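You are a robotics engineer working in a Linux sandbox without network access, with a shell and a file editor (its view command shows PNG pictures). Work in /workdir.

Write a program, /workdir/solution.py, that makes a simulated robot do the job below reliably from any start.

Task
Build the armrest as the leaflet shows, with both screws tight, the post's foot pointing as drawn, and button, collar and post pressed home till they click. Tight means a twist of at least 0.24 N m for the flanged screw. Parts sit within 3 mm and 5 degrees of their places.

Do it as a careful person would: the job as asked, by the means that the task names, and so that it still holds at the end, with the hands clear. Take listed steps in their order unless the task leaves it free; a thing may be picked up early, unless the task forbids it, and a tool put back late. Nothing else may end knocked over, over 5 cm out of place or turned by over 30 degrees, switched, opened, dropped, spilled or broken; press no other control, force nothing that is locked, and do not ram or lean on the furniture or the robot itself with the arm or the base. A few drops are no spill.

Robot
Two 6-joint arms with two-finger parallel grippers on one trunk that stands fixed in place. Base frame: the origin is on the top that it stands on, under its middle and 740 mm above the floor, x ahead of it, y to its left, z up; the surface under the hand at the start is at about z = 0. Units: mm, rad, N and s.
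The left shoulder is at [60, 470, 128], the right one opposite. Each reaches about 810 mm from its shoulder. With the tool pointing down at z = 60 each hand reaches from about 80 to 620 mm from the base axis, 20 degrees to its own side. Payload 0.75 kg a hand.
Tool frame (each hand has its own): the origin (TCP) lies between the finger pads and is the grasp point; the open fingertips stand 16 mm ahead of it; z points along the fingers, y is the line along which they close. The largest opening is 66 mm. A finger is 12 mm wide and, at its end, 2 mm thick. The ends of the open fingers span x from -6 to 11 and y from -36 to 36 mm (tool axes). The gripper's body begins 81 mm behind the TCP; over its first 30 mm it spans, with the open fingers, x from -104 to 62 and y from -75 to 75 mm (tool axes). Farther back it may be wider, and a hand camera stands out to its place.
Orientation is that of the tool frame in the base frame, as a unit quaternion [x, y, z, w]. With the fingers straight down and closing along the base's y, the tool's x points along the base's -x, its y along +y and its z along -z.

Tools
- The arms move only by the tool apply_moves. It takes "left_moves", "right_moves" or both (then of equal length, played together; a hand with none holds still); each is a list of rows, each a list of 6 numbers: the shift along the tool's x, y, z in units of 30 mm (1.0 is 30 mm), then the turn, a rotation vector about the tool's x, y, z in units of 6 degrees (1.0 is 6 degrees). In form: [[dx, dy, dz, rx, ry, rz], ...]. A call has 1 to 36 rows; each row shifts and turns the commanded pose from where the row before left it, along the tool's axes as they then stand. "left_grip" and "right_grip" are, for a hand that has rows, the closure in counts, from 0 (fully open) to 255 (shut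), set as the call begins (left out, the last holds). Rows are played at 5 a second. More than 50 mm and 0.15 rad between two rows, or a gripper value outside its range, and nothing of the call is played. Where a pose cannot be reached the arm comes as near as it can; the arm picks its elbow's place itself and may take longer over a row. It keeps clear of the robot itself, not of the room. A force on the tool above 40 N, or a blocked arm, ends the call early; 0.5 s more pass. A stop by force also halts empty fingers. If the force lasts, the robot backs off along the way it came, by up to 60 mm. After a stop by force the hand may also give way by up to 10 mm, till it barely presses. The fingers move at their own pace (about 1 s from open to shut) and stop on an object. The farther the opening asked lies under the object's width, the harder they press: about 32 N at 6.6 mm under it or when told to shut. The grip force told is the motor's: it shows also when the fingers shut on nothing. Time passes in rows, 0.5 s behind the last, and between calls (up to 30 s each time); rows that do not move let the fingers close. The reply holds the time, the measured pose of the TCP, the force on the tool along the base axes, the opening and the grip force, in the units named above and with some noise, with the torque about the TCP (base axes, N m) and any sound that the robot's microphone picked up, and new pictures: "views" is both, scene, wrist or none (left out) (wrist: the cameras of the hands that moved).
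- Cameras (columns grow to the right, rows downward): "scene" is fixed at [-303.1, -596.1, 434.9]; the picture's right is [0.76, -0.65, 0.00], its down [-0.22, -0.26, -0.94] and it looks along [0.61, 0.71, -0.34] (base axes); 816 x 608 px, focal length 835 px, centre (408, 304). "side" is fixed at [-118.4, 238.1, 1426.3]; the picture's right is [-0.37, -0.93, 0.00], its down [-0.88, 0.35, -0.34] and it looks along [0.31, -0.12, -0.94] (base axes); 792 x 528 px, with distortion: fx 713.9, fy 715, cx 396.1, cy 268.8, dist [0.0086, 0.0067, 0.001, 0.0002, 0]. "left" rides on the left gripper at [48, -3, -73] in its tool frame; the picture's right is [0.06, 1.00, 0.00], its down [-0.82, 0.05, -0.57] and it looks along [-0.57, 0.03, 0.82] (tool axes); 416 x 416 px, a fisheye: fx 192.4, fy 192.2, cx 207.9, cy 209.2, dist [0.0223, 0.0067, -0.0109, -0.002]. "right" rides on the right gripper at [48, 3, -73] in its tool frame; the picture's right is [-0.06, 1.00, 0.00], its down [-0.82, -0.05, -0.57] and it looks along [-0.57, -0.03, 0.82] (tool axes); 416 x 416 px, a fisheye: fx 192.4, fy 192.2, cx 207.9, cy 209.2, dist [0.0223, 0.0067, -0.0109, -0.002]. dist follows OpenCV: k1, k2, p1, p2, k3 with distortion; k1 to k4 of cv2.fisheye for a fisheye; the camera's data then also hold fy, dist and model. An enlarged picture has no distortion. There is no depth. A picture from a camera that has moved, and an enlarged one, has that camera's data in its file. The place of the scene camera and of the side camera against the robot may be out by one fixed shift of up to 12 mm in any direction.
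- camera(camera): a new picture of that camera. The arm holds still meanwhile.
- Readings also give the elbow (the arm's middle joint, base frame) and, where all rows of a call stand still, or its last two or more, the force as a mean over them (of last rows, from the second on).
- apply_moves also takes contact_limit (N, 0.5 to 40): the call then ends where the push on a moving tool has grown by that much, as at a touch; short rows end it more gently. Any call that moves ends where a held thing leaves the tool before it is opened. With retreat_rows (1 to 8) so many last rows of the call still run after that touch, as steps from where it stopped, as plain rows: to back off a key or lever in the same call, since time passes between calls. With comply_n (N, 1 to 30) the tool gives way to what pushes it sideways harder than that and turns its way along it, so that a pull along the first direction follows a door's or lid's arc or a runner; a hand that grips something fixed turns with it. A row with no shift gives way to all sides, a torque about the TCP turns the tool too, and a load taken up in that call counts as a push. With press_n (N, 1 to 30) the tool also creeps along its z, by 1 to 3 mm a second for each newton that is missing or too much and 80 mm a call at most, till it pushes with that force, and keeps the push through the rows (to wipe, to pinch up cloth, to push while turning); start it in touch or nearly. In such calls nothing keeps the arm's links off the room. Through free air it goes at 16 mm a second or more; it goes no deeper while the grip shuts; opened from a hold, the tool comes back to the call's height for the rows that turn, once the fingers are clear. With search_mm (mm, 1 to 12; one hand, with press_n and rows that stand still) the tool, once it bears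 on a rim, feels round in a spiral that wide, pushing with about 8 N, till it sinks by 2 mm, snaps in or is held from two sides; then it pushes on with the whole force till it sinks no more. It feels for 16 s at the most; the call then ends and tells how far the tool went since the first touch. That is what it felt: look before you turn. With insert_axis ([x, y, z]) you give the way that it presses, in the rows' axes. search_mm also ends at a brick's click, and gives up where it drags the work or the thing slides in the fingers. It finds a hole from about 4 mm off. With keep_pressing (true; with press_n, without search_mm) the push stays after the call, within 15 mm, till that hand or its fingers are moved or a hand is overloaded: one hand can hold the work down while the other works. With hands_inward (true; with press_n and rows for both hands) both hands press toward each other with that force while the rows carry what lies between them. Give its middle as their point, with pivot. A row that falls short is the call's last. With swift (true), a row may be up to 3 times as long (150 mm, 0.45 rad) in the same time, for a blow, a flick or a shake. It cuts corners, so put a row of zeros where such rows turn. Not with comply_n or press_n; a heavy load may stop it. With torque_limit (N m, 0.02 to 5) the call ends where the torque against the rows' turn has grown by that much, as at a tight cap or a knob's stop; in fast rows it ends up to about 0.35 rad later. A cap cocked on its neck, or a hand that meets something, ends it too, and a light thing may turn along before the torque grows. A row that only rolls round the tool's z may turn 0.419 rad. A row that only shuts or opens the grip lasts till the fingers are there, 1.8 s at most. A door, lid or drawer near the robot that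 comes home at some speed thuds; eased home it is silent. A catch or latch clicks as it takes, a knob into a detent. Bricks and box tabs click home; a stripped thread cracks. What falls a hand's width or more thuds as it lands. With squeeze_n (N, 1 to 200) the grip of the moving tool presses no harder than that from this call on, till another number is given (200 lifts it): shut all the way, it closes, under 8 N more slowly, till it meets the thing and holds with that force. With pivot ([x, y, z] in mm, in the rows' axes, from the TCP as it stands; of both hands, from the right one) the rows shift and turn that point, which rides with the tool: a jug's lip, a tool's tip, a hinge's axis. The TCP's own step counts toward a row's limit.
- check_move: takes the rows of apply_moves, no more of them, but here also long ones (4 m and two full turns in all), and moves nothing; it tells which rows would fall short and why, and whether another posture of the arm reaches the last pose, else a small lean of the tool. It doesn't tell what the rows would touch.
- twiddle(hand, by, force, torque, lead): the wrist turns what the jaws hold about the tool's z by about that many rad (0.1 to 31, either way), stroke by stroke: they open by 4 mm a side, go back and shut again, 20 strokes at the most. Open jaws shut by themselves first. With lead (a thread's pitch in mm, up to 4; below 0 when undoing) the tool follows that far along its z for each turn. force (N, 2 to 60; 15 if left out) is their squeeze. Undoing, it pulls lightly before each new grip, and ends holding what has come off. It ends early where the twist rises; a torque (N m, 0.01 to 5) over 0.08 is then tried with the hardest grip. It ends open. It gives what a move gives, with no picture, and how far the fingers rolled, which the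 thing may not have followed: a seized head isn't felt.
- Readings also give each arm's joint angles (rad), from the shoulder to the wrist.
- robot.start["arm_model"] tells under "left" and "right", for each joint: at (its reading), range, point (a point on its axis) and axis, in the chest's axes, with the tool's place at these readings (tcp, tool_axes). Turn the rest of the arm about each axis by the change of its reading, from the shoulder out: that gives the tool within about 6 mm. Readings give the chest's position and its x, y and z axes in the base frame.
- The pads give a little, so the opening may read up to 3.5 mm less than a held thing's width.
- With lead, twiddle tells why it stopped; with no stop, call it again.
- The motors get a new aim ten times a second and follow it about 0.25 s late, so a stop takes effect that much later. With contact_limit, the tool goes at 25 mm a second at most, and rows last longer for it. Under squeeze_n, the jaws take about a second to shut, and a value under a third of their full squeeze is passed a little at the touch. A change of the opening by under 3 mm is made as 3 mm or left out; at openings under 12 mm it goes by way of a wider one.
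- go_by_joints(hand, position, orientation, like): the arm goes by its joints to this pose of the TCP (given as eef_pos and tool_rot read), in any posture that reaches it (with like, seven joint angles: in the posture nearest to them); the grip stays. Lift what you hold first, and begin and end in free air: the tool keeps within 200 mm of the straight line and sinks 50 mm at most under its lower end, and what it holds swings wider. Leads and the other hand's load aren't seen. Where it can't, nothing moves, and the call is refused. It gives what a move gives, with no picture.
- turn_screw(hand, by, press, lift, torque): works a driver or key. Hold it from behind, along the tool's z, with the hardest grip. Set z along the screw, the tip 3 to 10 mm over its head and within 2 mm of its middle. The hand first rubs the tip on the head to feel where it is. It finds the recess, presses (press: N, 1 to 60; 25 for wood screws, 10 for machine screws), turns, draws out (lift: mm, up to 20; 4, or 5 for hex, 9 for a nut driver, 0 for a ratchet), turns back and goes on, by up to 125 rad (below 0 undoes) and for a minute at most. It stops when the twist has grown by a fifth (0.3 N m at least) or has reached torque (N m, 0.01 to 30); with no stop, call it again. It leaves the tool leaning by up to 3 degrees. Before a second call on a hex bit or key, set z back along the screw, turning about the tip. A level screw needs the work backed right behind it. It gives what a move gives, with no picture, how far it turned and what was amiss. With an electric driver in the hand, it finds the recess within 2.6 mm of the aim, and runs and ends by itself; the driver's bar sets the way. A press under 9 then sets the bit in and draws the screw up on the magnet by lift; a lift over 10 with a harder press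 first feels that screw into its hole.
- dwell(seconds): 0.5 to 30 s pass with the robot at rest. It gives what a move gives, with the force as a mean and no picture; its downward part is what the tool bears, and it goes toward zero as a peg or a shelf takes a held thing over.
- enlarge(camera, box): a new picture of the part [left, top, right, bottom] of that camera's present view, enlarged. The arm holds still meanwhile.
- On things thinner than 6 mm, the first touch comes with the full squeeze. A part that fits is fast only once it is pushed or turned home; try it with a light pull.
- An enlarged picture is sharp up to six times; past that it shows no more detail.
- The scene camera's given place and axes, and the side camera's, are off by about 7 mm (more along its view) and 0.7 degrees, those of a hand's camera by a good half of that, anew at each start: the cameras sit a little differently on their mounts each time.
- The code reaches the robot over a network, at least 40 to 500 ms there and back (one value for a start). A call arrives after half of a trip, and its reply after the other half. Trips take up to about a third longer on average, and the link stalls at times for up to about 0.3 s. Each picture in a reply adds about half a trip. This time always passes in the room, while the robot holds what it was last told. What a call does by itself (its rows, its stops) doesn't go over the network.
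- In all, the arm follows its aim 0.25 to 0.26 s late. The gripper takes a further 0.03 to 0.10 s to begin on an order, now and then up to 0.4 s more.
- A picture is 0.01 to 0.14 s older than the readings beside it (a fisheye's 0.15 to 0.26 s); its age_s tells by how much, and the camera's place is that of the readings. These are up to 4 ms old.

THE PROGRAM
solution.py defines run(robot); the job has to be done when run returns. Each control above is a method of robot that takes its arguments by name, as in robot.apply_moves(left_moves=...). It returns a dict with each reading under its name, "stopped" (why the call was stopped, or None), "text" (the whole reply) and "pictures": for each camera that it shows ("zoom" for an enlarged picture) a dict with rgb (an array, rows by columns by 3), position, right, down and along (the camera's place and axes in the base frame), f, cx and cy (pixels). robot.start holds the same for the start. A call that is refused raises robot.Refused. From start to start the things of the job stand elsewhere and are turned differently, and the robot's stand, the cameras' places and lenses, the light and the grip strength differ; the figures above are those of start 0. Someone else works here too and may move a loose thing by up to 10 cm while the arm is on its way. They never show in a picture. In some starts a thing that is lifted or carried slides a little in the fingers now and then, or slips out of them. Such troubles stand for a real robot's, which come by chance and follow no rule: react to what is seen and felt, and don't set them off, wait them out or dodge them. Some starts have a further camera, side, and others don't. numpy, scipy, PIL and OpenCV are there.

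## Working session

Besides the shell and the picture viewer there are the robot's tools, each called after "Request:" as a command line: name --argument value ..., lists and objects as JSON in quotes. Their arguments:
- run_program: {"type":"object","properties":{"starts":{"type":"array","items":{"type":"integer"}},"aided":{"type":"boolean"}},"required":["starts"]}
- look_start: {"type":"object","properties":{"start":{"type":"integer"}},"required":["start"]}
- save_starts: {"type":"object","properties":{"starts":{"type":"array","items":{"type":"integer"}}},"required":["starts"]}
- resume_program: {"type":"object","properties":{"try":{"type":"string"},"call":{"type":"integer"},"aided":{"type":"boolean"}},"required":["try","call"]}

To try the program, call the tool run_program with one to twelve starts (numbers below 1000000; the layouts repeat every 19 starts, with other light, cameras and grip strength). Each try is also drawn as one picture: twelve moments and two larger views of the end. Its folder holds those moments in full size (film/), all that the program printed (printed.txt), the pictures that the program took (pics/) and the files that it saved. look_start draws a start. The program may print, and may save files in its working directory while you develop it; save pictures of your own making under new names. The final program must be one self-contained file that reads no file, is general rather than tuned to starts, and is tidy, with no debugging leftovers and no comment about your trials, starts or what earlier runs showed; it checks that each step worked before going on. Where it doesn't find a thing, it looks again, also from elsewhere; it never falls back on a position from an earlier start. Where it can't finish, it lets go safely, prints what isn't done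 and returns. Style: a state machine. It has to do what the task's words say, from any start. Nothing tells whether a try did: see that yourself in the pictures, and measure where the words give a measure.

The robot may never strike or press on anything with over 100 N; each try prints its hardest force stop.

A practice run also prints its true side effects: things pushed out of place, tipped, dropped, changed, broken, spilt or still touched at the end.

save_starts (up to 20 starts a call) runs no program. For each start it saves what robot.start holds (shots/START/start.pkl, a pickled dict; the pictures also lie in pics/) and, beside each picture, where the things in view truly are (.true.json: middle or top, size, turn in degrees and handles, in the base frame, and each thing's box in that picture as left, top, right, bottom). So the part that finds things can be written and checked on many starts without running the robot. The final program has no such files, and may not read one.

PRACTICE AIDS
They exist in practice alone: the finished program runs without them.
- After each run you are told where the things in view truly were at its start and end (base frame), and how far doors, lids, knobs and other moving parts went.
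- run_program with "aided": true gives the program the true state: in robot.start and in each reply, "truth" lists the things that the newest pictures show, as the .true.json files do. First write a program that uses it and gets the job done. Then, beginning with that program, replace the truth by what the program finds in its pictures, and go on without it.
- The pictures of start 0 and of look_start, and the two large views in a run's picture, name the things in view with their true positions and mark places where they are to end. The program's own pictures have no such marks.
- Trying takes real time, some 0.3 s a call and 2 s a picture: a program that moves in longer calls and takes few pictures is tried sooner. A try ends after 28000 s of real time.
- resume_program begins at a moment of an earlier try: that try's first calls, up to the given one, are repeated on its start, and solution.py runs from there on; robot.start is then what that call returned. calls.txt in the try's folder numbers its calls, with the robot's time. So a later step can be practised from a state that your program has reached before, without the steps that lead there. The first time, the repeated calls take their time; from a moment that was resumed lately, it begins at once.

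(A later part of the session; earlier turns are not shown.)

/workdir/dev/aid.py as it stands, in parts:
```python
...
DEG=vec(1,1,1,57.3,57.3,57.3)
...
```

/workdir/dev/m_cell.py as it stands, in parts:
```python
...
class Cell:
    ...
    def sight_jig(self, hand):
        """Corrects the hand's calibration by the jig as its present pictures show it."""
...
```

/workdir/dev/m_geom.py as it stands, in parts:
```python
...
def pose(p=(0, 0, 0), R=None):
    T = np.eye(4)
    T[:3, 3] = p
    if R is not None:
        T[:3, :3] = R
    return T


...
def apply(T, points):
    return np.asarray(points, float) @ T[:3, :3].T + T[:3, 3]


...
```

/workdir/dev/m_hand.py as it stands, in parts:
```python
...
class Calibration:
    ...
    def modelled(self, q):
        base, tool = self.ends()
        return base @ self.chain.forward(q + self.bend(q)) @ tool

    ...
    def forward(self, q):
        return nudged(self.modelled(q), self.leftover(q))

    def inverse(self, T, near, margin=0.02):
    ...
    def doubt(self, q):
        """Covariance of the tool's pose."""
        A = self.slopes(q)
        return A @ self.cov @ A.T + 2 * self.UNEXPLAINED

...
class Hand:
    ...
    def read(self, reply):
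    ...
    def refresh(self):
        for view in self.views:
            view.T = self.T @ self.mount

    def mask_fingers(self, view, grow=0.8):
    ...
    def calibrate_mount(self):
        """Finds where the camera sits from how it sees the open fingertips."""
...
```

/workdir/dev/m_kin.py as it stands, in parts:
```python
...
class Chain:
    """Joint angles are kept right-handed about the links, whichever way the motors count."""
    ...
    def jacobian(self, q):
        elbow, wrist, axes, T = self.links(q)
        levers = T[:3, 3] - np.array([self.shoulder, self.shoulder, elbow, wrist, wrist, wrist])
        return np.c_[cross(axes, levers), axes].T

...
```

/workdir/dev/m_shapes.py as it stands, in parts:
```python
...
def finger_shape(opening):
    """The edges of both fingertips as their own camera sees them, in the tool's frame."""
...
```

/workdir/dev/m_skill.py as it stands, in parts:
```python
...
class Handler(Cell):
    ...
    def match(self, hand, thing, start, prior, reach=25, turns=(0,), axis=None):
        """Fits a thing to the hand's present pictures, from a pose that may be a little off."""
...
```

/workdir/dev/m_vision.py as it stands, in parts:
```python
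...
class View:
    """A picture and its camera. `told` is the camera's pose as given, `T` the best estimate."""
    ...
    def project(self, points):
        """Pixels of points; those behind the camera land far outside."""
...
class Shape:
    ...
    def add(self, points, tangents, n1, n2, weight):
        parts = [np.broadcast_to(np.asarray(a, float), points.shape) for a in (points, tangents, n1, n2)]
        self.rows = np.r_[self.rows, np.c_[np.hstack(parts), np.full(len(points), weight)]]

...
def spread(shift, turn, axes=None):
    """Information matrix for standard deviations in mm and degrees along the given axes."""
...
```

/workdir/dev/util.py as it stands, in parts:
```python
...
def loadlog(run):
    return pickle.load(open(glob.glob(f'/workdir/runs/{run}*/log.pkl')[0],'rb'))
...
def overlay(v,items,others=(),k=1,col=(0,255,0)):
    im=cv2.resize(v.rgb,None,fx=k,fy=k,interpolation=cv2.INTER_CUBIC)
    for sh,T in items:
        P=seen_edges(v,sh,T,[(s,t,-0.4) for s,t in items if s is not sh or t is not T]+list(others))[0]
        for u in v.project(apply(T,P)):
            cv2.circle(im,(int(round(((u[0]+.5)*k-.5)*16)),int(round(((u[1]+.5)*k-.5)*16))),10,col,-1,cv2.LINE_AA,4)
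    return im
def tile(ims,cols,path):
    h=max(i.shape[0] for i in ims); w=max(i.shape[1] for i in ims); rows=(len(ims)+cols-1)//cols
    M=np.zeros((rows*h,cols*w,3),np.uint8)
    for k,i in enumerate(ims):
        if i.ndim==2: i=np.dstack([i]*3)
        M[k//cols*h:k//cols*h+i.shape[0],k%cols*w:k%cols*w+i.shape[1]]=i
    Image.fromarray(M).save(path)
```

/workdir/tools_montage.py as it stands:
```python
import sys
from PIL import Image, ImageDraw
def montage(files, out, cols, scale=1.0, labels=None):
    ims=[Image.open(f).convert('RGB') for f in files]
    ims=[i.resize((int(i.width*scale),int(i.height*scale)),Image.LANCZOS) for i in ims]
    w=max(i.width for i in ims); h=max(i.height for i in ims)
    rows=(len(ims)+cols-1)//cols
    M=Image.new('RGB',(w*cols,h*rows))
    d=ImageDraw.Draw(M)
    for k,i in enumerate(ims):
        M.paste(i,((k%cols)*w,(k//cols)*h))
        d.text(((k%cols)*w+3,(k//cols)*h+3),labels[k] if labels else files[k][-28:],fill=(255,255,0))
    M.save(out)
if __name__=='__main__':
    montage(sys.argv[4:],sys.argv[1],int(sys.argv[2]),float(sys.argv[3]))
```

Request:
run_program --starts '[0,9]' --aided true

```text
start 0: the program ran to its end; ended at 215 s after 132 calls; force stops 0; side effects: none; picture: runs/008_start0/film.png
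truly, at the start (base frame, mm): backing plate middle [335.0, 240.0, 24.0], turned 0.0 degrees; arm sleeve middle [313.0, 434.0, 50.0], turned 164.0 degrees; button spring middle [269.0, 114.0, 13.0], turned -168.0 degrees; flanged screw middle [470.0, 62.0, 9.0], turned 33.0 degrees; flanged screw middle [369.0, -191.0, 9.0], turned -156.0 degrees; height button middle [323.0, -183.0, 11.0], turned -7.0 degrees; guide collar middle [120.0, -142.0, 9.0], turned 159.0 degrees; arm post middle [483.0, -111.0, 24.0], turned 1.0 degrees; arm pad middle [345.0, 35.0, 31.0], turned -90.0 degrees; cross screwdriver middle [435.0, -284.0, 15.0], turned -24.0 degrees; leaflet middle [629.0, 75.0, 133.0], turned -90.0 degrees
truly, at the end (base frame, mm): backing plate middle [345.0, 36.0, 40.0], turned -91.0 degrees; arm sleeve middle [345.0, 36.0, 92.0], turned -91.0 degrees; button spring middle [269.0, 114.0, 13.0], turned -168.0 degrees; flanged screw middle [470.0, 62.0, 9.0], turned 33.0 degrees; flanged screw middle [253.0, -52.0, 6.0], turned -64.0 degrees; height button middle [323.0, -183.0, 11.0], turned -7.0 degrees; guide collar middle [120.0, -142.0, 9.0], turned 159.0 degrees; arm post middle [483.0, -111.0, 24.0], turned 1.0 degrees; arm pad middle [345.0, 36.0, 31.0], turned -91.0 degrees; cross screwdriver middle [435.0, -284.0, 15.0], turned -24.0 degrees; leaflet middle [629.0, 75.0, 133.0], turned -90.0 degrees; insulating tape middle [635.0, 515.0, 10.0], turned -90.0 degrees
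2
83 95s hold l sleeve share 0.88 n 681 rms 0.46 moved [ 0.7   0.13 -0.27  0.32  0.36  0.29] p [316.4  431.11  31.72] #6
88 103s hold l sleeve share 0.87 n 662 rms 0.55 moved [ 0.14  0.15  0.09  0.23  0.03 -0.2 ] p [344.03  35.18  48.83] #7
90 106s settled l 0.72 [-0.13  0.43 -0.06  0.23 -0.16  0.04]
92 109s down l [ 0.27 -1.82  7.48 -0.66 -0.17 -0.09] [ 3.57 -7.1   5.01]
97 113s inspect l sleeve share 0.73 n 731 rms 0.50 moved [ 0.15 -0.73 -0.3  -0.07 -0.31  0.29] p [345.15  34.27  41.7 ] #8
checkpoint 97 sleeve
plan right tilt 0 0.6168388958924915 0.18145833335359365 34
102 125s inspect r screw share 0.96 n 145 rms 0.35 moved [-1.25  0.39 -2.74  0.38 -0.04 -0.22] p [ 367.75 -190.61   -2.74] #9
104 129s at grasp r [-0.73 -0.74 -1.05 -0.    0.    0.01]
106 131s closed r 18.5 32.4 20
110 134s hold r screw share 0.95 n 105 rms 0.49 moved [ 0.53  0.5   2.19  2.45  1.35 -0.04] p [ 370.94 -188.61   29.88] #10
116 142s hold r screw share 0.96 n 107 rms 0.38 moved [-0.14 -0.62  0.88 -0.7  -0.04  0.02] p [347.34 -47.73  59.28] #11
123 151s settled r 3.09 [ 1.86  0.98 -2.48  0.74 -0.68  0.08]
checkpoint 123 screw over
125 153s down r [ 0.74  3.18  6.21  0.93 -0.21 -0.03] [-5.15 -7.14 -0.89]
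128 154s hold r screw share 0.96 n 107 rms 0.42 moved [-0.22 -0.52 -0.06 -3.18  1.36  0.11] p [345.55 -47.07  53.56] #12
[  0.55 -82.07  53.56]
checkpoint 128 screw down
  [129 twiddle] the grip shut on nothing fingers rolled: 2.129 | strokes: 2 | stopped: the grip shut on nothing
time_s: 213.7
left_eef_pos: [334.5, 384.5, 258.4]
left_tool_rot: [0.184, 0.982, 0.022, 0.041]
left_force: [1.0, -0.5, 0.8]
left_mean force: [0.64, 0.01, 0.4]
left_wrist_torque: [0.04, 0.05, 0.07]
left_gripper_width: 38.5
left_gripper_force: 0.2
left_joint angles: [0.342, -0.281, 0.0, 1.77, -0.056, 1.581, -0.033]
left_elbow: [34.9, 478.9, 433.1]
right_eef_pos: [319.6, -67.5, 74.0]
right_tool_rot: [0.645, 0.76, -0.056, -0.06]
right_force: [1.1, 0.9, 0.8]
right_mean force: [1.29, 1.52, 1.03]
right_wrist_torque: [-0.11, 0.12, 0.0]
right_gripper_width: 0.0
right_gripper_force: 16.9
right_joint angles: [0.944, 0.56, 0.0, 1.279, 0.131, 1.407, 2.321]
right_elbow: [183.0, -300.1, 351.1]
chest position: [0.1, 0.3, 128.1]
chest axes: [[1.0, 0.0, 0.0], [0.0, 1.0, 0.0], [0.0, 0.0, 1.0]]
fingers rolled: 2.129
strokes: 2
stopped: the grip shut on nothing
132 214s hold r screw share 0.40 n 8 rms 0.47 moved [-0.49  0.85 -0.79 -0.99 -0.45  0.07] p [314.2  -49.97  50.03] #13
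[-30.8  -84.97  50.03]
real 359.0199999809265

start 9: the program crashed; ended at 118 s after 108 calls; force stops 1, the hardest at 45 N; side effects: none; picture: runs/008_start9/film.png
truly, at the start (base frame, mm): backing plate middle [335.0, 290.0, 24.0], turned 0.0 degrees; arm sleeve middle [336.0, 374.0, 50.0], turned 179.0 degrees; button spring middle [481.0, 67.0, 13.0], turned 84.0 degrees; flanged screw middle [454.0, 152.0, 9.0], turned -2.0 degrees; flanged screw middle [192.0, -148.0, 9.0], turned 110.0 degrees; height button middle [466.0, 1.0, 11.0], turned -86.0 degrees; guide collar middle [141.0, -27.0, 9.0], turned 25.0 degrees; arm post middle [403.0, -144.0, 22.0], turned -82.0 degrees; arm pad middle [345.0, 85.0, 31.0], turned -90.0 degrees; cross screwdriver middle [325.0, -226.0, 15.0], turned -4.0 degrees; leaflet middle [614.0, 115.0, 133.0], turned -93.0 degrees
truly, at the end (base frame, mm): backing plate middle [346.0, 84.0, 40.0], turned -90.0 degrees; arm sleeve middle [346.0, 84.0, 92.0], turned -90.0 degrees; button spring middle [481.0, 67.0, 13.0], turned 84.0 degrees; flanged screw middle [454.0, 152.0, 9.0], turned -2.0 degrees; flanged screw middle [189.0, -147.0, 6.0], turned 108.0 degrees; height button middle [466.0, 1.0, 11.0], turned -86.0 degrees; guide collar middle [141.0, -27.0, 9.0], turned 25.0 degrees; arm post middle [403.0, -144.0, 22.0], turned -82.0 degrees; cross screwdriver middle [325.0, -226.0, 15.0], turned -4.0 degrees; arm pad middle [345.0, 84.0, 31.0], turned -90.0 degrees; leaflet middle [614.0, 115.0, 133.0], turned -93.0 degrees; insulating tape middle [635.0, 565.0, 10.0], turned -90.0 degrees
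.04  2.73 -0.51 -0.38 -0.28] [-0.42 -0.31  2.8 ]
61 64s inspect l plate share 0.98 n 551 rms 0.22 moved [ 0.5  -0.81  0.1  -0.01 -0.01 -0.28] p [345.5   84.19  38.1 ] #4
checkpoint 61 plate
plan left tilt 0 2.1010662150715576e-11 0.23797336515223969 45
65 69s inspect l sleeve share 0.91 n 831 rms 0.43 moved [ 0.12  0.41  0.4   0.03 -0.   -0.22] p [336.12 374.41   0.4 ] #5
72 77s at grasp l [-0.47 -0.19  0.02  0.01  0.   -0.  ]
74 79s closed l 30.6 32.8 31.2
78 82s hold l sleeve share 0.85 n 647 rms 0.45 moved [-0.35  0.19 -0.68  0.21  0.63 -0.12] p [339.72 371.49  30.85] #6
83 88s hold l sleeve share 0.87 n 666 rms 0.53 moved [-0.11  0.09  0.3   0.3   0.27 -0.16] p [344.14  87.15  51.44] #7
86 92s settled l 0.8 [ 0.48 -0.21 -0.64 -0.4  -0.19  0.19]
88 94s down l [ 0.44 -0.8   3.53 -0.18 -0.62 -0.55] [ 0.75 -0.35  0.92]
93 98s inspect l sleeve share 0.85 n 837 rms 0.47 moved [ 1.02 -0.25 -1.43  0.02 -0.15 -0.14] p [346.02  84.75  40.57] #8
checkpoint 93 sleeve
plan right tilt 0 2.1010662150715576e-11 0.880950652277191 34
98 108s inspect r screw share 0.97 n 151 rms 0.43 moved [-5.3   8.85 -0.94 -0.04  0.01  4.44] p [ 186.7  -139.15   -0.94] #9
106 117s at grasp r [ 0.35 -2.6  -0.19  0.01 -0.   -0.  ]
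  [107 apply_moves] stopped in row 1 (right hand): the force on the tool passed its limit at 45 N (the readings are from after the stop); the commanded pose is now the measured one right joints allow a turn about the tool's z of: [3.665, -2.269] | stops so far: 1, the hardest at 45 N | stopped in row 1 (right hand): the force on the tool passed its limit at 45 N (the readings are from after the stop); the commanded pose is now the measured one
108 118s closed r 27.5 0.0 20
real 197.9505054950714
Traceback (most recent call last):
  File "solution.py", line 30, in run
    h,leave=put(c,th,target,30,0,0,[(apply(c.jig,(0,-40,45)),110),(apply(c.jig,(0,-85,58)),26)],SCREW.grasps[:1])
            ~~~^^^^^^^^^^^^^^^^^^^^^^^^^^^^^^^^^^^^^^^^^^^^^^^^^^^^^^^^^^^^^^^^^^^^^^^^^^^^^^^^^^^^^^^^^^^^^^^^^^
  File "solution.py", line 7, in put
    c.pick(thing,take)
    ~~~~~~^^^^^^^^^^^^
  File "/workdir/dev/m_skill.py", line 84, in pick
    raise Trouble(f"the fingers did not close on the {thing.kind.name}")
m_hand.Trouble: the fingers did not close on the screw
```

```bash
cd /workdir; head -32 runs/008_start0/printed.txt | cut -c1-200; python3 tools_montage.py tmp/m1.png 2 0.8 runs/008_start0/n009* runs/008_start0/n010* runs/008_start0/n011* runs/008_start0/n012* runs/008_start9/n009* runs/008_start0/n007*
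```

```text
mount 0.96 [-3.   -1.71  6.76 -0.25 -0.28  0.29]
jig 0.94
jig 0.9
jig 0.91
mount 0.99 [ 3.75  2.01 -1.36  0.06  0.1   0.07]
jig 0.9
jig 0.87
jig 0.87
checkpoint 30 warm
plan left tilt 0 2.1010662150715576e-11 1.3252083333538751 62
34 40s inspect l plate share 0.98 n 554 rms 0.30 moved [-0.11  0.07  0.25  0.46 -0.01  0.16] p [334.89 240.07  22.25] #1
40 47s at grasp l [-0.53  0.1  -1.72  0.   -0.01 -0.  ]
42 50s closed l 47.2 31.8 48
46 52s hold l plate share 0.93 n 386 rms 0.45 moved [-0.08 -0.03 -0.14 -0.54 -0.43 -0.05] p [335.65 237.82  52.75] #2
51 60s hold l plate share 0.99 n 399 rms 0.34 moved [ 0.07  0.27  0.11  0.26  0.08 -0.02] p [345.01  36.24  54.42] #3
58 68s settled l 0.81 [-0.13  0.16  0.82 -0.65 -0.62 -0.01]
60 70s down l [ 0.18 -0.15  5.15 -0.43 -0.18  0.17] [-2.44  3.86  1.55]
65 74s inspect l plate share 0.98 n 538 rms 0.28 moved [ 0.11 -0.53  0.48 -0.01 -0.33 -0.05] p [345.11  34.47  38.48] #4
checkpoint 65 plate
plan left tilt 0 2.1010662150715576e-11 0.42617379927534144 45
69 80s inspect l sleeve share 0.87 n 804 rms 0.45 moved [-0.39 -1.88  0.59 -0.44 -0.03  0.34] p [312.61 432.12   0.59] #5
77 90s at grasp l [-0.97 -0.12  0.4  -0.    0.   -0.  ]
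79 92s closed l 30.5 32.3 31.2
83 95s hold l sleeve share 0.88 n 681 rms 0.46 moved [ 0.7   0.13 -0.27  0.32  0.36  0.29] p [316.4  431.11  31.72] #6
88 103s hold l sleeve share 0.87 n 662 rms 0.55 moved [ 0.14  0.15  0.09  0.23  0.03 -0.2 ] p [344.03  35.18  48.83] #7
90 106s settled l 0.72 [-0.13  0.43 -0.06  0.23 -0.16  0.04]
92 109s down l [ 0.27 -1.82  7.48 -0.66 -0.17 -0.09] [ 3.57 -7.1   5.01]
97 113s inspect l sleeve share 0.73 n 731 rms 0.50 moved [ 0.15 -0.73 -0.3  -0.07 -0.31  0.29] p [345.15  34.27  41.7 ] #8
checkpoint 97 sleeve
plan right tilt 0 0.6168388958924915 0.18145833335359365 34
102 125s inspect r screw share 0.96 n 145 rms 0.35 moved [-1.25  0.39 -2.74  0.38 -0.04 -0.22] p [ 367.75 -190.61   -2.74] #9
104 129s at grasp r [-0.73 -0.74 -1.05 -0.    0.    0.01]
```

View /workdir/tmp/m1.png

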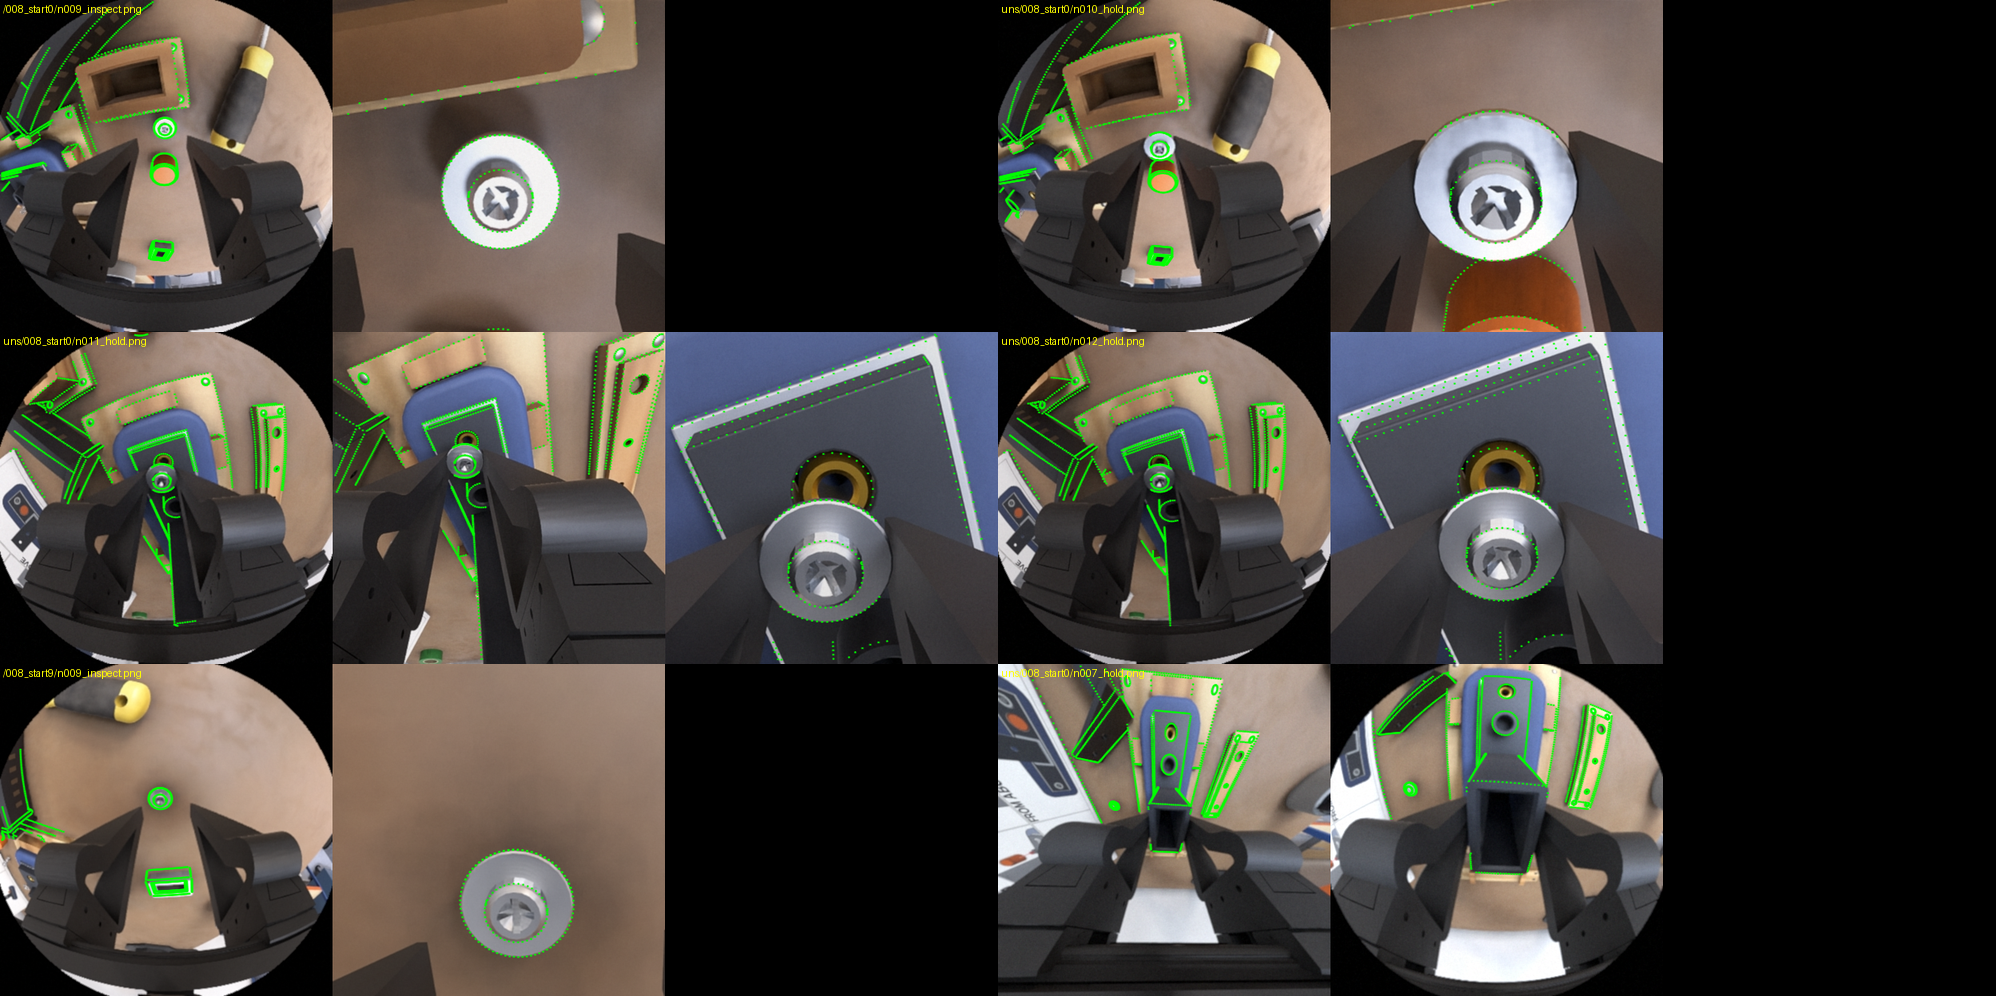

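```bash
cd /workdir; cat > dev/trace.py <<'E'
import sys; sys.path.insert(0,'/workdir/dev')
from util import *
from m_cell import *
np.set_printoptions(linewidth=200,suppress=True,precision=1)
def trace(run,side,a,b):
    L=loadlog(run); st=L[0][2]
    ch=Chain(st['arm_model'][side],vec(*st['chest position']).round())
    def rd(reply):
        q = np.array(reply[side + "_joint angles"])[Chain.JOINTS] * ch.signs
        told = pose(reply[side + "_eef_pos"], Rotation.from_quat(reply[side + "_tool_rot"]).as_matrix())
        J, weights = ch.jacobian(q), vec(0.15, 0.15, 0.15, 1e-3, 1e-3, 1e-3) ** -2
        H = (J.T * weights) @ J + np.eye(6) / 6e-4 ** 2
        return q + np.linalg.solve(H, (J.T * weights) @ gap(told, ch.forward(q)))
    q=rd(st); aim=q.copy()
    for i,(n,k,r) in enumerate(L):
        if n=='apply_moves' and side+'_moves' in k:
            T=ch.forward(aim)
            for row in k[side+'_moves']:
                T=T@pose(np.array(row[:3])*30,rot(np.radians(np.array(row[3:])*6)))
            a2=ch.inverse(T,aim,-1); q2=rd(r)
            if a<=i<=b: print(i,len(k[side+'_moves']),'dA',np.clip((a2-aim)*1e3,-999,999).round().astype(int), 'dq',np.clip((q2-q)*1e3,-999,999).round().astype(int),'a-q',((a2-q2)*1e3).round().astype(int),'p',ch.forward(q2)[:3,3],'F',r[side+'_force'],r[side+'_gripper_width'])
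            aim,q=(q2 if r['stopped'] else a2),q2
if __name__=='__main__': trace(sys.argv[1],sys.argv[2],int(sys.argv[3]),int(sys.argv[4]))
E
python3 dev/trace.py 008_start9 right 94 108; echo; python3 dev/trace.py 008_start0 right 111 126; echo;  python3 dev/trace.py 008_start0 left 83 93
```

```text
95 15 dA [ 999  482  166  -12 -616 -542] dq [ 999  440  186  -35 -616 -504] a-q [  2  25  -4   5   0 -11] p [ 187.5 -151.6   56.8] F [-0.2, 1.0, 2.9] 34.0
96 1 dA [0 0 0 0 0 0] dq [ 1  0  1  0 -2 -1] a-q [  1  25  -6   5   2 -10] p [ 187.3 -151.7   56.4] F [1.1, 0.1, 2.9] 34.0
99 5 dA [-10  73 -31  31 -66  -4] dq [ -7  85 -33  19 -56  -7] a-q [-2 13 -4 17 -8 -7] p [ 192.7 -136.4   34.6] F [-1.4, -4.2, 0.4] 34.0
100 2 dA [ 0  4  0  7 38  0] dq [ 0  1  0  9 21  0] a-q [-2 16 -4 14  8 -7] p [ 189.7 -139.9   34.4] F [-0.8, -1.0, 0.8] 34.0
101 1 dA [-1  0  0  0  7 -1] dq [ 0  3  0  2 12 -2] a-q [-4 13 -4 12  4 -7] p [ 188.4 -142.1   33.5] F [-1.5, -3.3, 0.0] 34.0
102 5 dA [   6   17   67  -15 -107   15] dq [  0  14  49 -10 -89  12] a-q [  2  17  14   8 -14  -4] p [ 189.1 -145.1   16.8] F [0.8, -1.8, 17.8] 33.3
103 2 dA [  2   0   0   0 -13 -11] dq [  1  -3   3  -4  -7 -10] a-q [  4  19  11  11 -20  -4] p [ 189.5 -144.7   17. ] F [-1.0, -5.0, 20.3] 34.7
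104 2 dA [  0   0   0  13 -10  10] dq [ 0 -2  2  1 -3  0] a-q [  4  21   8  23 -27   6] p [ 189.3 -144.8   17.1] F [1.4, -6.4, 18.1] 34.4
105 2 dA [  0   0   0   6 -11   2] dq [-1 -4  5  2 -9  0] a-q [  5  25   3  27 -29   8] p [ 189.4 -144.9   17.2] F [1.3, -11.2, 23.1] 34.7
106 2 dA [  0   0   0   6 -10   0] dq [-4 -3  5  7 -8 -3] a-q [  9  27  -2  27 -32  11] p [ 189.7 -145.    17. ] F [0.4, -16.5, 26.9] 35.1
107 1 dA [0 0 0 0 0 0] dq [ 2 -3  3  6 -9 10] a-q [  7  31  -5  21 -22   1] p [ 188.6 -143.4   17.5] F [-1.1, -2.4, -1.7] 27.5
108 1 dA [0 0 0 0 0 0] dq [ 2  0  0  1 13 -3] a-q [ -2   0   0  -1 -13   3] p [ 186.9 -145.5   17.4] F [-0.5, -0.5, -0.3] 27.5

111 17 dA [ 245  289 -610  -17  361  999] dq [ 246  254 -613  -24  364  999] a-q [ 1  7  0  2 -1  3] p [348.2 -58.7 106.7] F [-5.2, -7.1, -0.2] 18.5
112 7 dA [-20  57  -4  52 -25 -27] dq [-18  53  -7  49 -26 -21] a-q [-2 10  3  5 -1 -2] p [351.  -53.8  82.1] F [-0.3, -0.4, 1.4] 18.5
113 1 dA [0 0 0 0 0 0] dq [0 0 0 0 0 0] a-q [-2 10  3  5 -1 -2] p [351.  -53.9  82. ] F [-1.0, -2.3, 1.0] 18.5
117 4 dA [  0   1  48   4 -15  -2] dq [ -3  -1  37   5 -12  -5] a-q [ 1 13 14  3 -5  1] p [347.1 -59.5  72.5] F [5.1, 5.0, 15.0] 18.5
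118 2 dA [  0   0   0   4 -19  -2] dq [-1 -1  1  5 -5 -2] a-q [  2  14  14   3 -18   1] p [347.4 -58.5  72.9] F [-1.3, -0.5, 10.3] 18.5
119 2 dA [  0   0   0   2 -14  -2] dq [  2   1   1   0 -19   0] a-q [  0  12  12   5 -13   0] p [348.8 -55.3  71.5] F [-1.1, -2.2, 4.5] 18.5
120 1 dA [  0 -34   0  -9  17  11] dq [ 0  1  0  0 -2  5] a-q [  1 -22  12  -5   6   5] p [349.1 -55.2  71.1] F [5.6, 9.3, 1.2] 18.5
121 1 dA [  0  -7   0  -2  18 -11] dq [ 1 -2  1 -5 14  0] a-q [  0 -27  11  -1  10  -5] p [347.7 -57.9  71.8] F [5.3, 8.5, -0.4] 18.5
122 1 dA [  0  -6   0   0 -19  -2] dq [ 0 -1  0 -2  4  0] a-q [  0 -32  10   1 -13  -8] p [347.5 -58.8  72.1] F [2.8, 3.7, -1.0] 18.5
123 2 dA [  2  -6   0   0 -24   0] dq [  0  -2   1  -2 -25  -3] a-q [  2 -36   9   2 -13  -5] p [350.5 -55.3  72.2] F [4.6, 6.0, -0.8] 18.5
124 3 dA [  1  46 -27  10  30   7] dq [  1   3 -17   9  17   0] a-q [ 2  7 -1  4  1  1] p [349.4 -53.3  75.9] F [-4.3, -6.4, -0.9] 18.5
125 1 dA [0 0 0 0 0 0] dq [ 0  0 -1  0  0  0] a-q [2 6 0 4 0 1] p [349.5 -53.1  76. ] F [-5.1, -6.8, -0.6] 18.5
126 1 dA [0 0 0 0 0 0] dq [ 0  1 -1  0  0  0] a-q [2 6 1 4 0 1] p [349.5 -53.   75.9] F [-4.4, -5.8, -0.8] 18.5

84 20 dA [-842  893 -999   -6  441 -999] dq [-846  876 -999   13  452 -999] a-q [-1  5 -5 -5 -2 -1] p [343.5  29.6 145.4] F [-6.1, 8.4, -4.7] 30.5
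85 4 dA [ -3 -45  70  -3 -68  23] dq [ -2  -3  60  -5 -67  18] a-q [ -1 -38   5  -4  -3   4] p [342.2  27.6 128.7] F [6.6, -9.7, -0.4] 30.5
86 1 dA [0 0 0 0 0 0] dq [ 0 -2  3  1 -3  0] a-q [ -1 -36   2  -5   0   4] p [342.1  27.7 128.6] F [7.8, -9.6, -0.8] 30.5
89 2 dA [  0  -9   6  11  -6 -16] dq [-2 -2  1  6  0 -9] a-q [  2 -43   6   0  -5  -3] p [342.1  27.9 129.5] F [3.5, -7.0, -2.6] 30.5
90 1 dA [ 0 -6  0  0  0  0] dq [ 0 -5  0  1  0  0] a-q [  2 -44   6  -1  -5  -3] p [342.2  28.  131.8] F [3.7, -6.7, -3.3] 30.5
91 6 dA [  7  13  33 -12 -37  13] dq [  3  -5  21  -8 -27   5] a-q [  6 -26  18  -5 -15   6] p [342.6  27.1 128.3] F [3.9, -8.0, 5.8] 30.5
92 1 dA [0 0 0 0 0 0] dq [ 0 -1  2  0 -2  1] a-q [  6 -24  16  -4 -13   5] p [342.5  27.1 128.4] F [2.6, -7.3, 5.2] 30.5
93 1 dA [0 0 0 0 0 0] dq [0 0 0 1 0 0] a-q [  6 -24  16  -5 -13   5] p [342.6  27.2 128.5] F [0.2, -0.9, -1.1] 38.5
```

View /workdir/runs/008_start9/film.png

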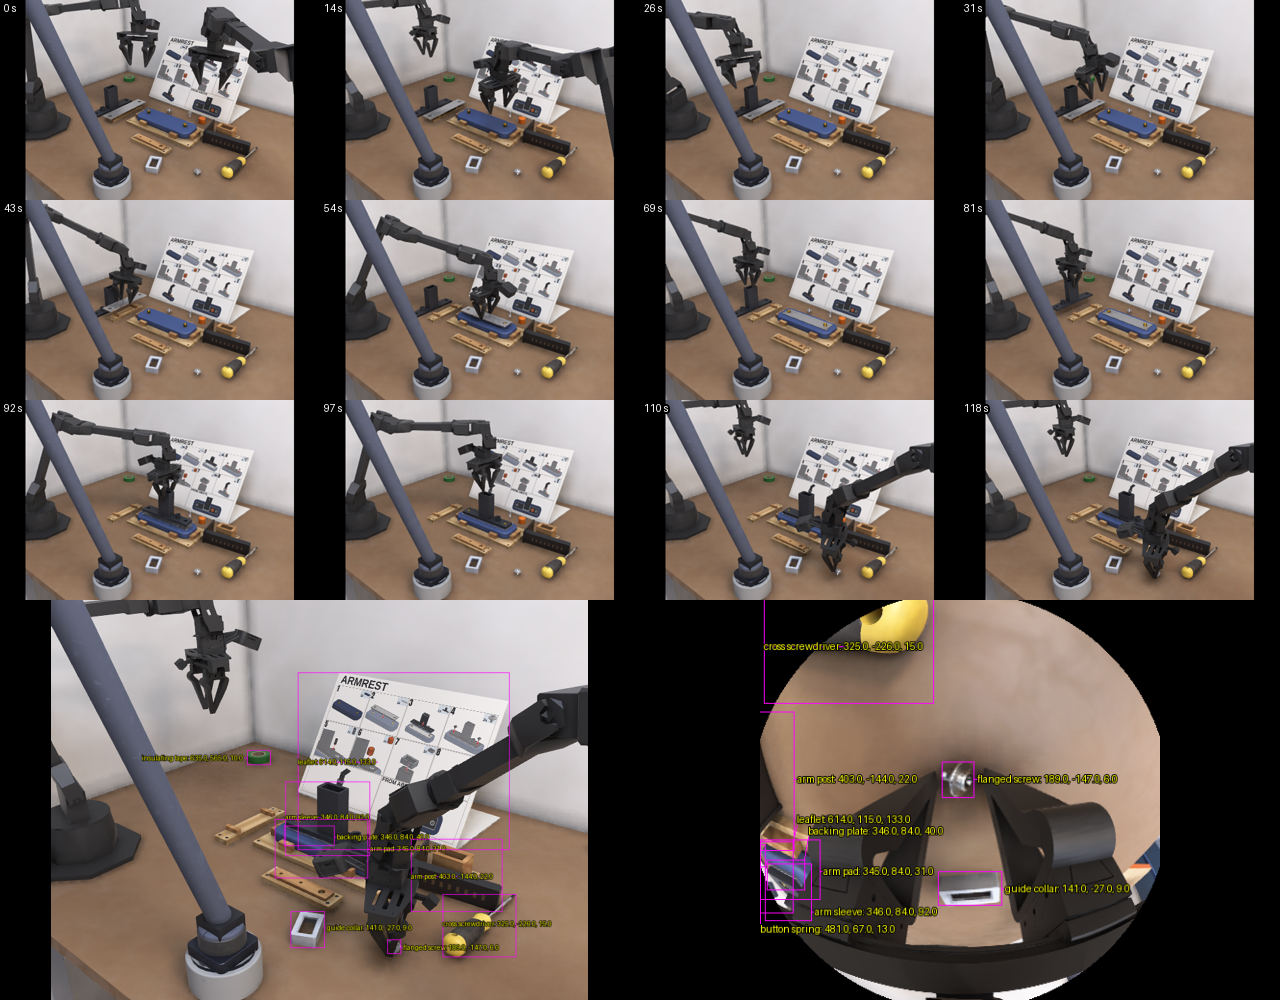

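```bash
cd /workdir; cat > tmp/t14.py <<'E'
import sys; sys.path.insert(0,'/workdir/dev')
from aid import *
from util import *
L=loadlog('008_start9'); c=pickle.load(open('runs/008_start9/ck_93.pkl','rb')); h=c.hands[1]
h.read(L[96][2]); h.views=[]
for i in (97,98):
    v=View(list(L[i][2]['pictures'].values())[0]); h.mask_fingers(v); h.views.append(v)
h.refresh(); T0=h.T; print(np.sqrt(np.diag(h.calibration.doubt(h.q)))*DEG)
th=sorted([t for t in c.things if t.kind is SCREW or t.kind.name=='screw'],key=lambda t:t.T[1,3])[0]
for pr in (2.5,20):
    f=c.match(h,th,th.T,spread((8,8,pr),(1.5,1.5,8)),70); print('before',pr,f.p,f.share,np.sqrt(np.diag(f.cov))*DEG)
im0=overlay(h.views[0],[(c.jig_shape,c.jig)],k=2)
f=c.sight_jig(h); print(f.share,f.count,f.rms,gap(h.T,T0)*DEG,np.sqrt(np.diag(f.cov))*DEG)
for pr in (2.5,20):
    f=c.match(h,th,th.T,spread((8,8,pr),(1.5,1.5,8)),70); print('after',pr,f.p,f.share)
v=h.views[1]; z=overlay(v,[(th.kind.shape,f.T)],k=4); u=(v.project(apply(f.T,(0,0,12)))*4).astype(int)
tile([im0,z[max(0,u[1]-416):u[1]+416,u[0]-416:u[0]+416]],2,'tmp/m1.png')
E
python3 tmp/t14.py
```

```text
[2.6  1.9  1.18 0.32 0.33 0.25]
before 2.5 [ 186.7  -139.15   -0.94] 0.9738625363020329 [0.14 0.7  1.71 0.37 0.36 4.98]
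before 20 [ 186.6  -138.55   -2.42] 0.9699903194578896 [0.08 0.15 0.21 0.35 0.36 8.  ]
0.6487804878048777 35 0.48758510229434265 [0. 0. 0. 0. 0. 0.] [2.15 1.5  1.97 0.55 0.37 0.42]
after 2.5 [ 186.7  -139.15   -0.94] 0.9738625363020329
after 20 [ 186.6  -138.55   -2.42] 0.9699903194578896
```

View /workdir/tmp/m1.png

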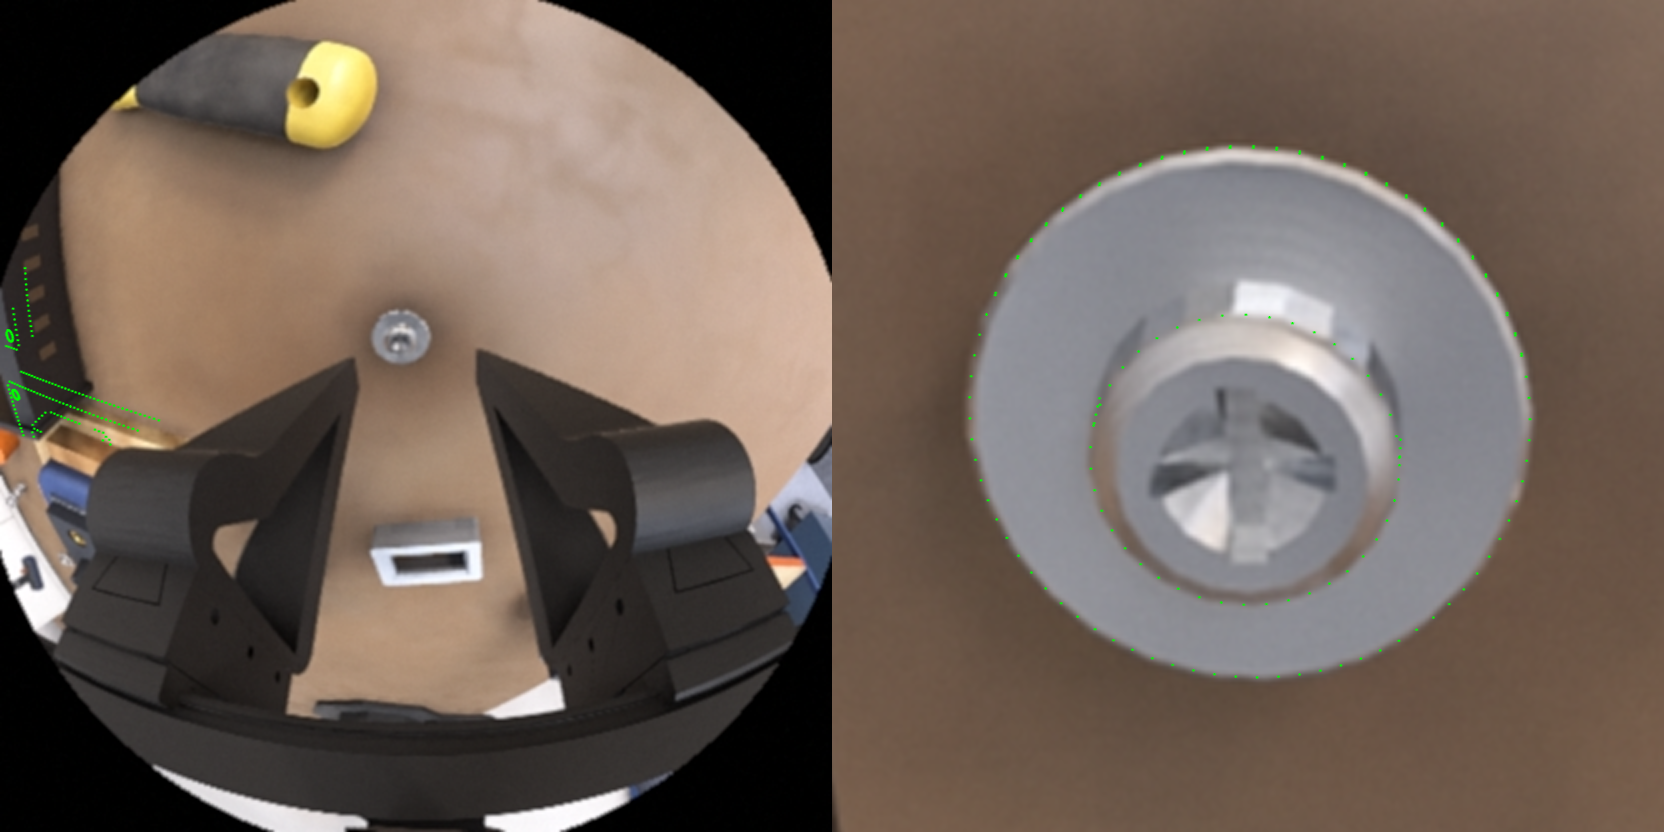

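```bash
cd /workdir; head -9 runs/008_start9/printed.txt; grep -m2 mount runs/007_start9/printed.txt; grep '^x' runs/007_start9/printed.txt; cat > tmp/t15.py <<'E'
import sys; sys.path.insert(0,'/workdir/dev')
from aid import *
from util import *
for run in ('008_start9/ck_93','008_start0/ck_97'):
  c=pickle.load(open(f'runs/{run}.pkl','rb'))
  for h in c.hands:
    x=h.calibration.x; print(h.side,'x',np.degrees(x[:9]),x[9:12],np.degrees(x[12]),x[13:16],np.degrees(x[16:]),len(h.calibration.sightings))
    print('   ',[ (gap(T,h.calibration.modelled(q))*DEG).round(1).tolist() for q,T,_ in h.calibration.sightings][:4])
E
python3 tmp/t15.py
```

```text
mount 0.79 [-4.23  3.73 -1.65  0.3   0.04  1.37]
jig 0.94
jig 0.89
jig 0.66
mount 1.0 [-3.33 -0.78  2.51  0.6  -0.11  0.37]
jig 0.92
jig 0.93
jig 0.91
checkpoint 30 warm
mount 0.9609375 0.23113642434861345 [-4.27  0.42  8.44 -0.25 -0.01 -0.38]
mount 0.9917355371900827 0.16566361143576677 [-4.37  0.44  8.62 -0.31 -0.04 -0.43]
x [ 0.01  0.2  -0.07 -0.28 -0.54  0.11 -0.06 -0.05 -0.37] [-3.87  1.79 -0.03] -0.11322697841111318 [ 3.1  -0.26  0.05] [-0.19 -0.07  0.01]
x [ 0.49 -0.04 -0.19 -3.65 -2.12 -2.92  0.06  0.04  0.23] [-1.8   3.57  0.72] 0.5872001722801664 [ 3.34 -0.17 -0.19] [ 0.12 -0.06 -0.18]
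left x [ 0.56 -0.14  0.18 -3.64 -1.99 -2.84 -0.18 -0.29 -0.42] [-1.61  2.24  0.04] 0.6444339883500533 [-0.06 -0.04  0.04] [ 0.14 -0.11 -0.18] 9
    [[1.0, 0.2, -0.2, -0.0, 0.2, -0.1], [0.7, 0.4, 1.2, 0.0, 0.1, -0.1], [0.4, -0.1, 0.1, -0.0, 0.2, -0.1], [-0.1, -0.2, -0.7, -0.1, 0.0, -0.1]]
right x [-0.45 -0.43 -0.56 -0.5   0.52 -0.39  0.11  0.01  0.4 ] [-9.84  9.98  1.38] -0.6733893078809162 [ 3.14 -1.82 -0.21] [-0.18  0.33 -0.03] 3
    [[-1.0, 0.0, 0.2, 0.1, -0.3, 0.2], [-1.0, 0.2, 0.2, -0.1, -0.2, -0.1], [0.9, 0.1, -0.2, -0.1, 0.1, -0.1]]
left x [ 0.67 -0.29  0.44 -2.99  2.21 -0.73 -0.1  -0.31 -0.59] [10.86  2.18  0.55] 0.30728439207101593 [ 0.02  0.08 -0.12] [ 0.36 -0.19 -0.05] 8
    [[1.0, 0.1, -0.1, 0.1, 0.0, -0.0], [0.0, -0.2, 1.0, 0.0, -0.0, -0.0], [-0.0, 0.1, -0.0, -0.0, -0.1, -0.1], [-0.0, -0.3, -0.8, 0.0, 0.2, -0.2]]
right x [ 0.73 -0.07  0.23 -4.22 -3.89 -2.73  0.02  0.02  0.06] [-16.19   5.67  -0.49] 0.1618506277075185 [-0.09 -0.16  0.03] [-0.21 -0.07 -0.17] 3
    [[0.1, 0.1, 0.1, -0.0, -0.0, -0.0], [-0.3, -0.1, -0.3, 0.0, -0.1, -0.0], [0.0, -0.0, -0.0, -0.0, 0.0, 0.0]]
```

```bash
cd /workdir; cat > tmp/t16.py <<'E'
import sys; sys.path.insert(0,'/workdir/dev')
from aid import *
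from util import *
ims=[]
for run in ('008_start9','008_start0','007_start14','007_start9'):
    L=loadlog(run); 
    class R_: start=L[0][2]
    c=Handler(R_); seen=set()
    for i,(n,k,r) in enumerate(L):
        if n=='apply_moves':
            for h in c.hands: h.read(r)
        if n=='enlarge' and k['camera'] not in seen:
            seen.add(k['camera']); h=c.hands[k['camera']=='right']
            c.call=lambda *a,**kw: r
            t=time.time(); f=h.calibrate_mount(); print(run,h.side,f.share,f.rms,gap(f.T,np.eye(4))*DEG,time.time()-t)
            v=View(r['pictures']['zoom']); v.T=h.told_mount; ims.append(overlay(v,[(finger_shape(h.opening),f.T)]))
tile(ims,4,'tmp/m1.png')
E
python3 tmp/t16.py
```

```text
008_start9 right 0.7868852459016393 0.29362197051938754 [-4.23  3.73 -1.65  0.3   0.04  1.37] 0.10495352745056152
008_start9 left 1.0 0.20051693305099413 [-3.33 -0.78  2.51  0.6  -0.11  0.37] 0.08647942543029785
008_start0 right 0.9606299212598425 0.25987985667625424 [-3.   -1.71  6.76 -0.25 -0.28  0.29] 0.0851140022277832
008_start0 left 0.9915254237288136 0.256529129007827 [ 3.75  2.01 -1.36  0.06  0.1   0.07] 0.09162259101867676
007_start14 right 0.9823008849557522 0.2215804397513048 [ 5.3  -0.92 -4.79 -0.52 -0.12  0.04] 0.08255696296691895
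007_start14 left 0.9916666666666667 0.24991596582742281 [-3.66 -1.   -1.55  0.06 -0.41  0.54] 0.07874894142150879
007_start9 right 0.7833333333333333 0.2859767573072769 [-4.21  3.77 -1.62  0.31  0.08  1.4 ] 0.09102654457092285
007_start9 left 0.9918032786885246 0.14655661516999235 [-3.33 -0.78  2.48  0.61 -0.11  0.38] 0.0838618278503418
```

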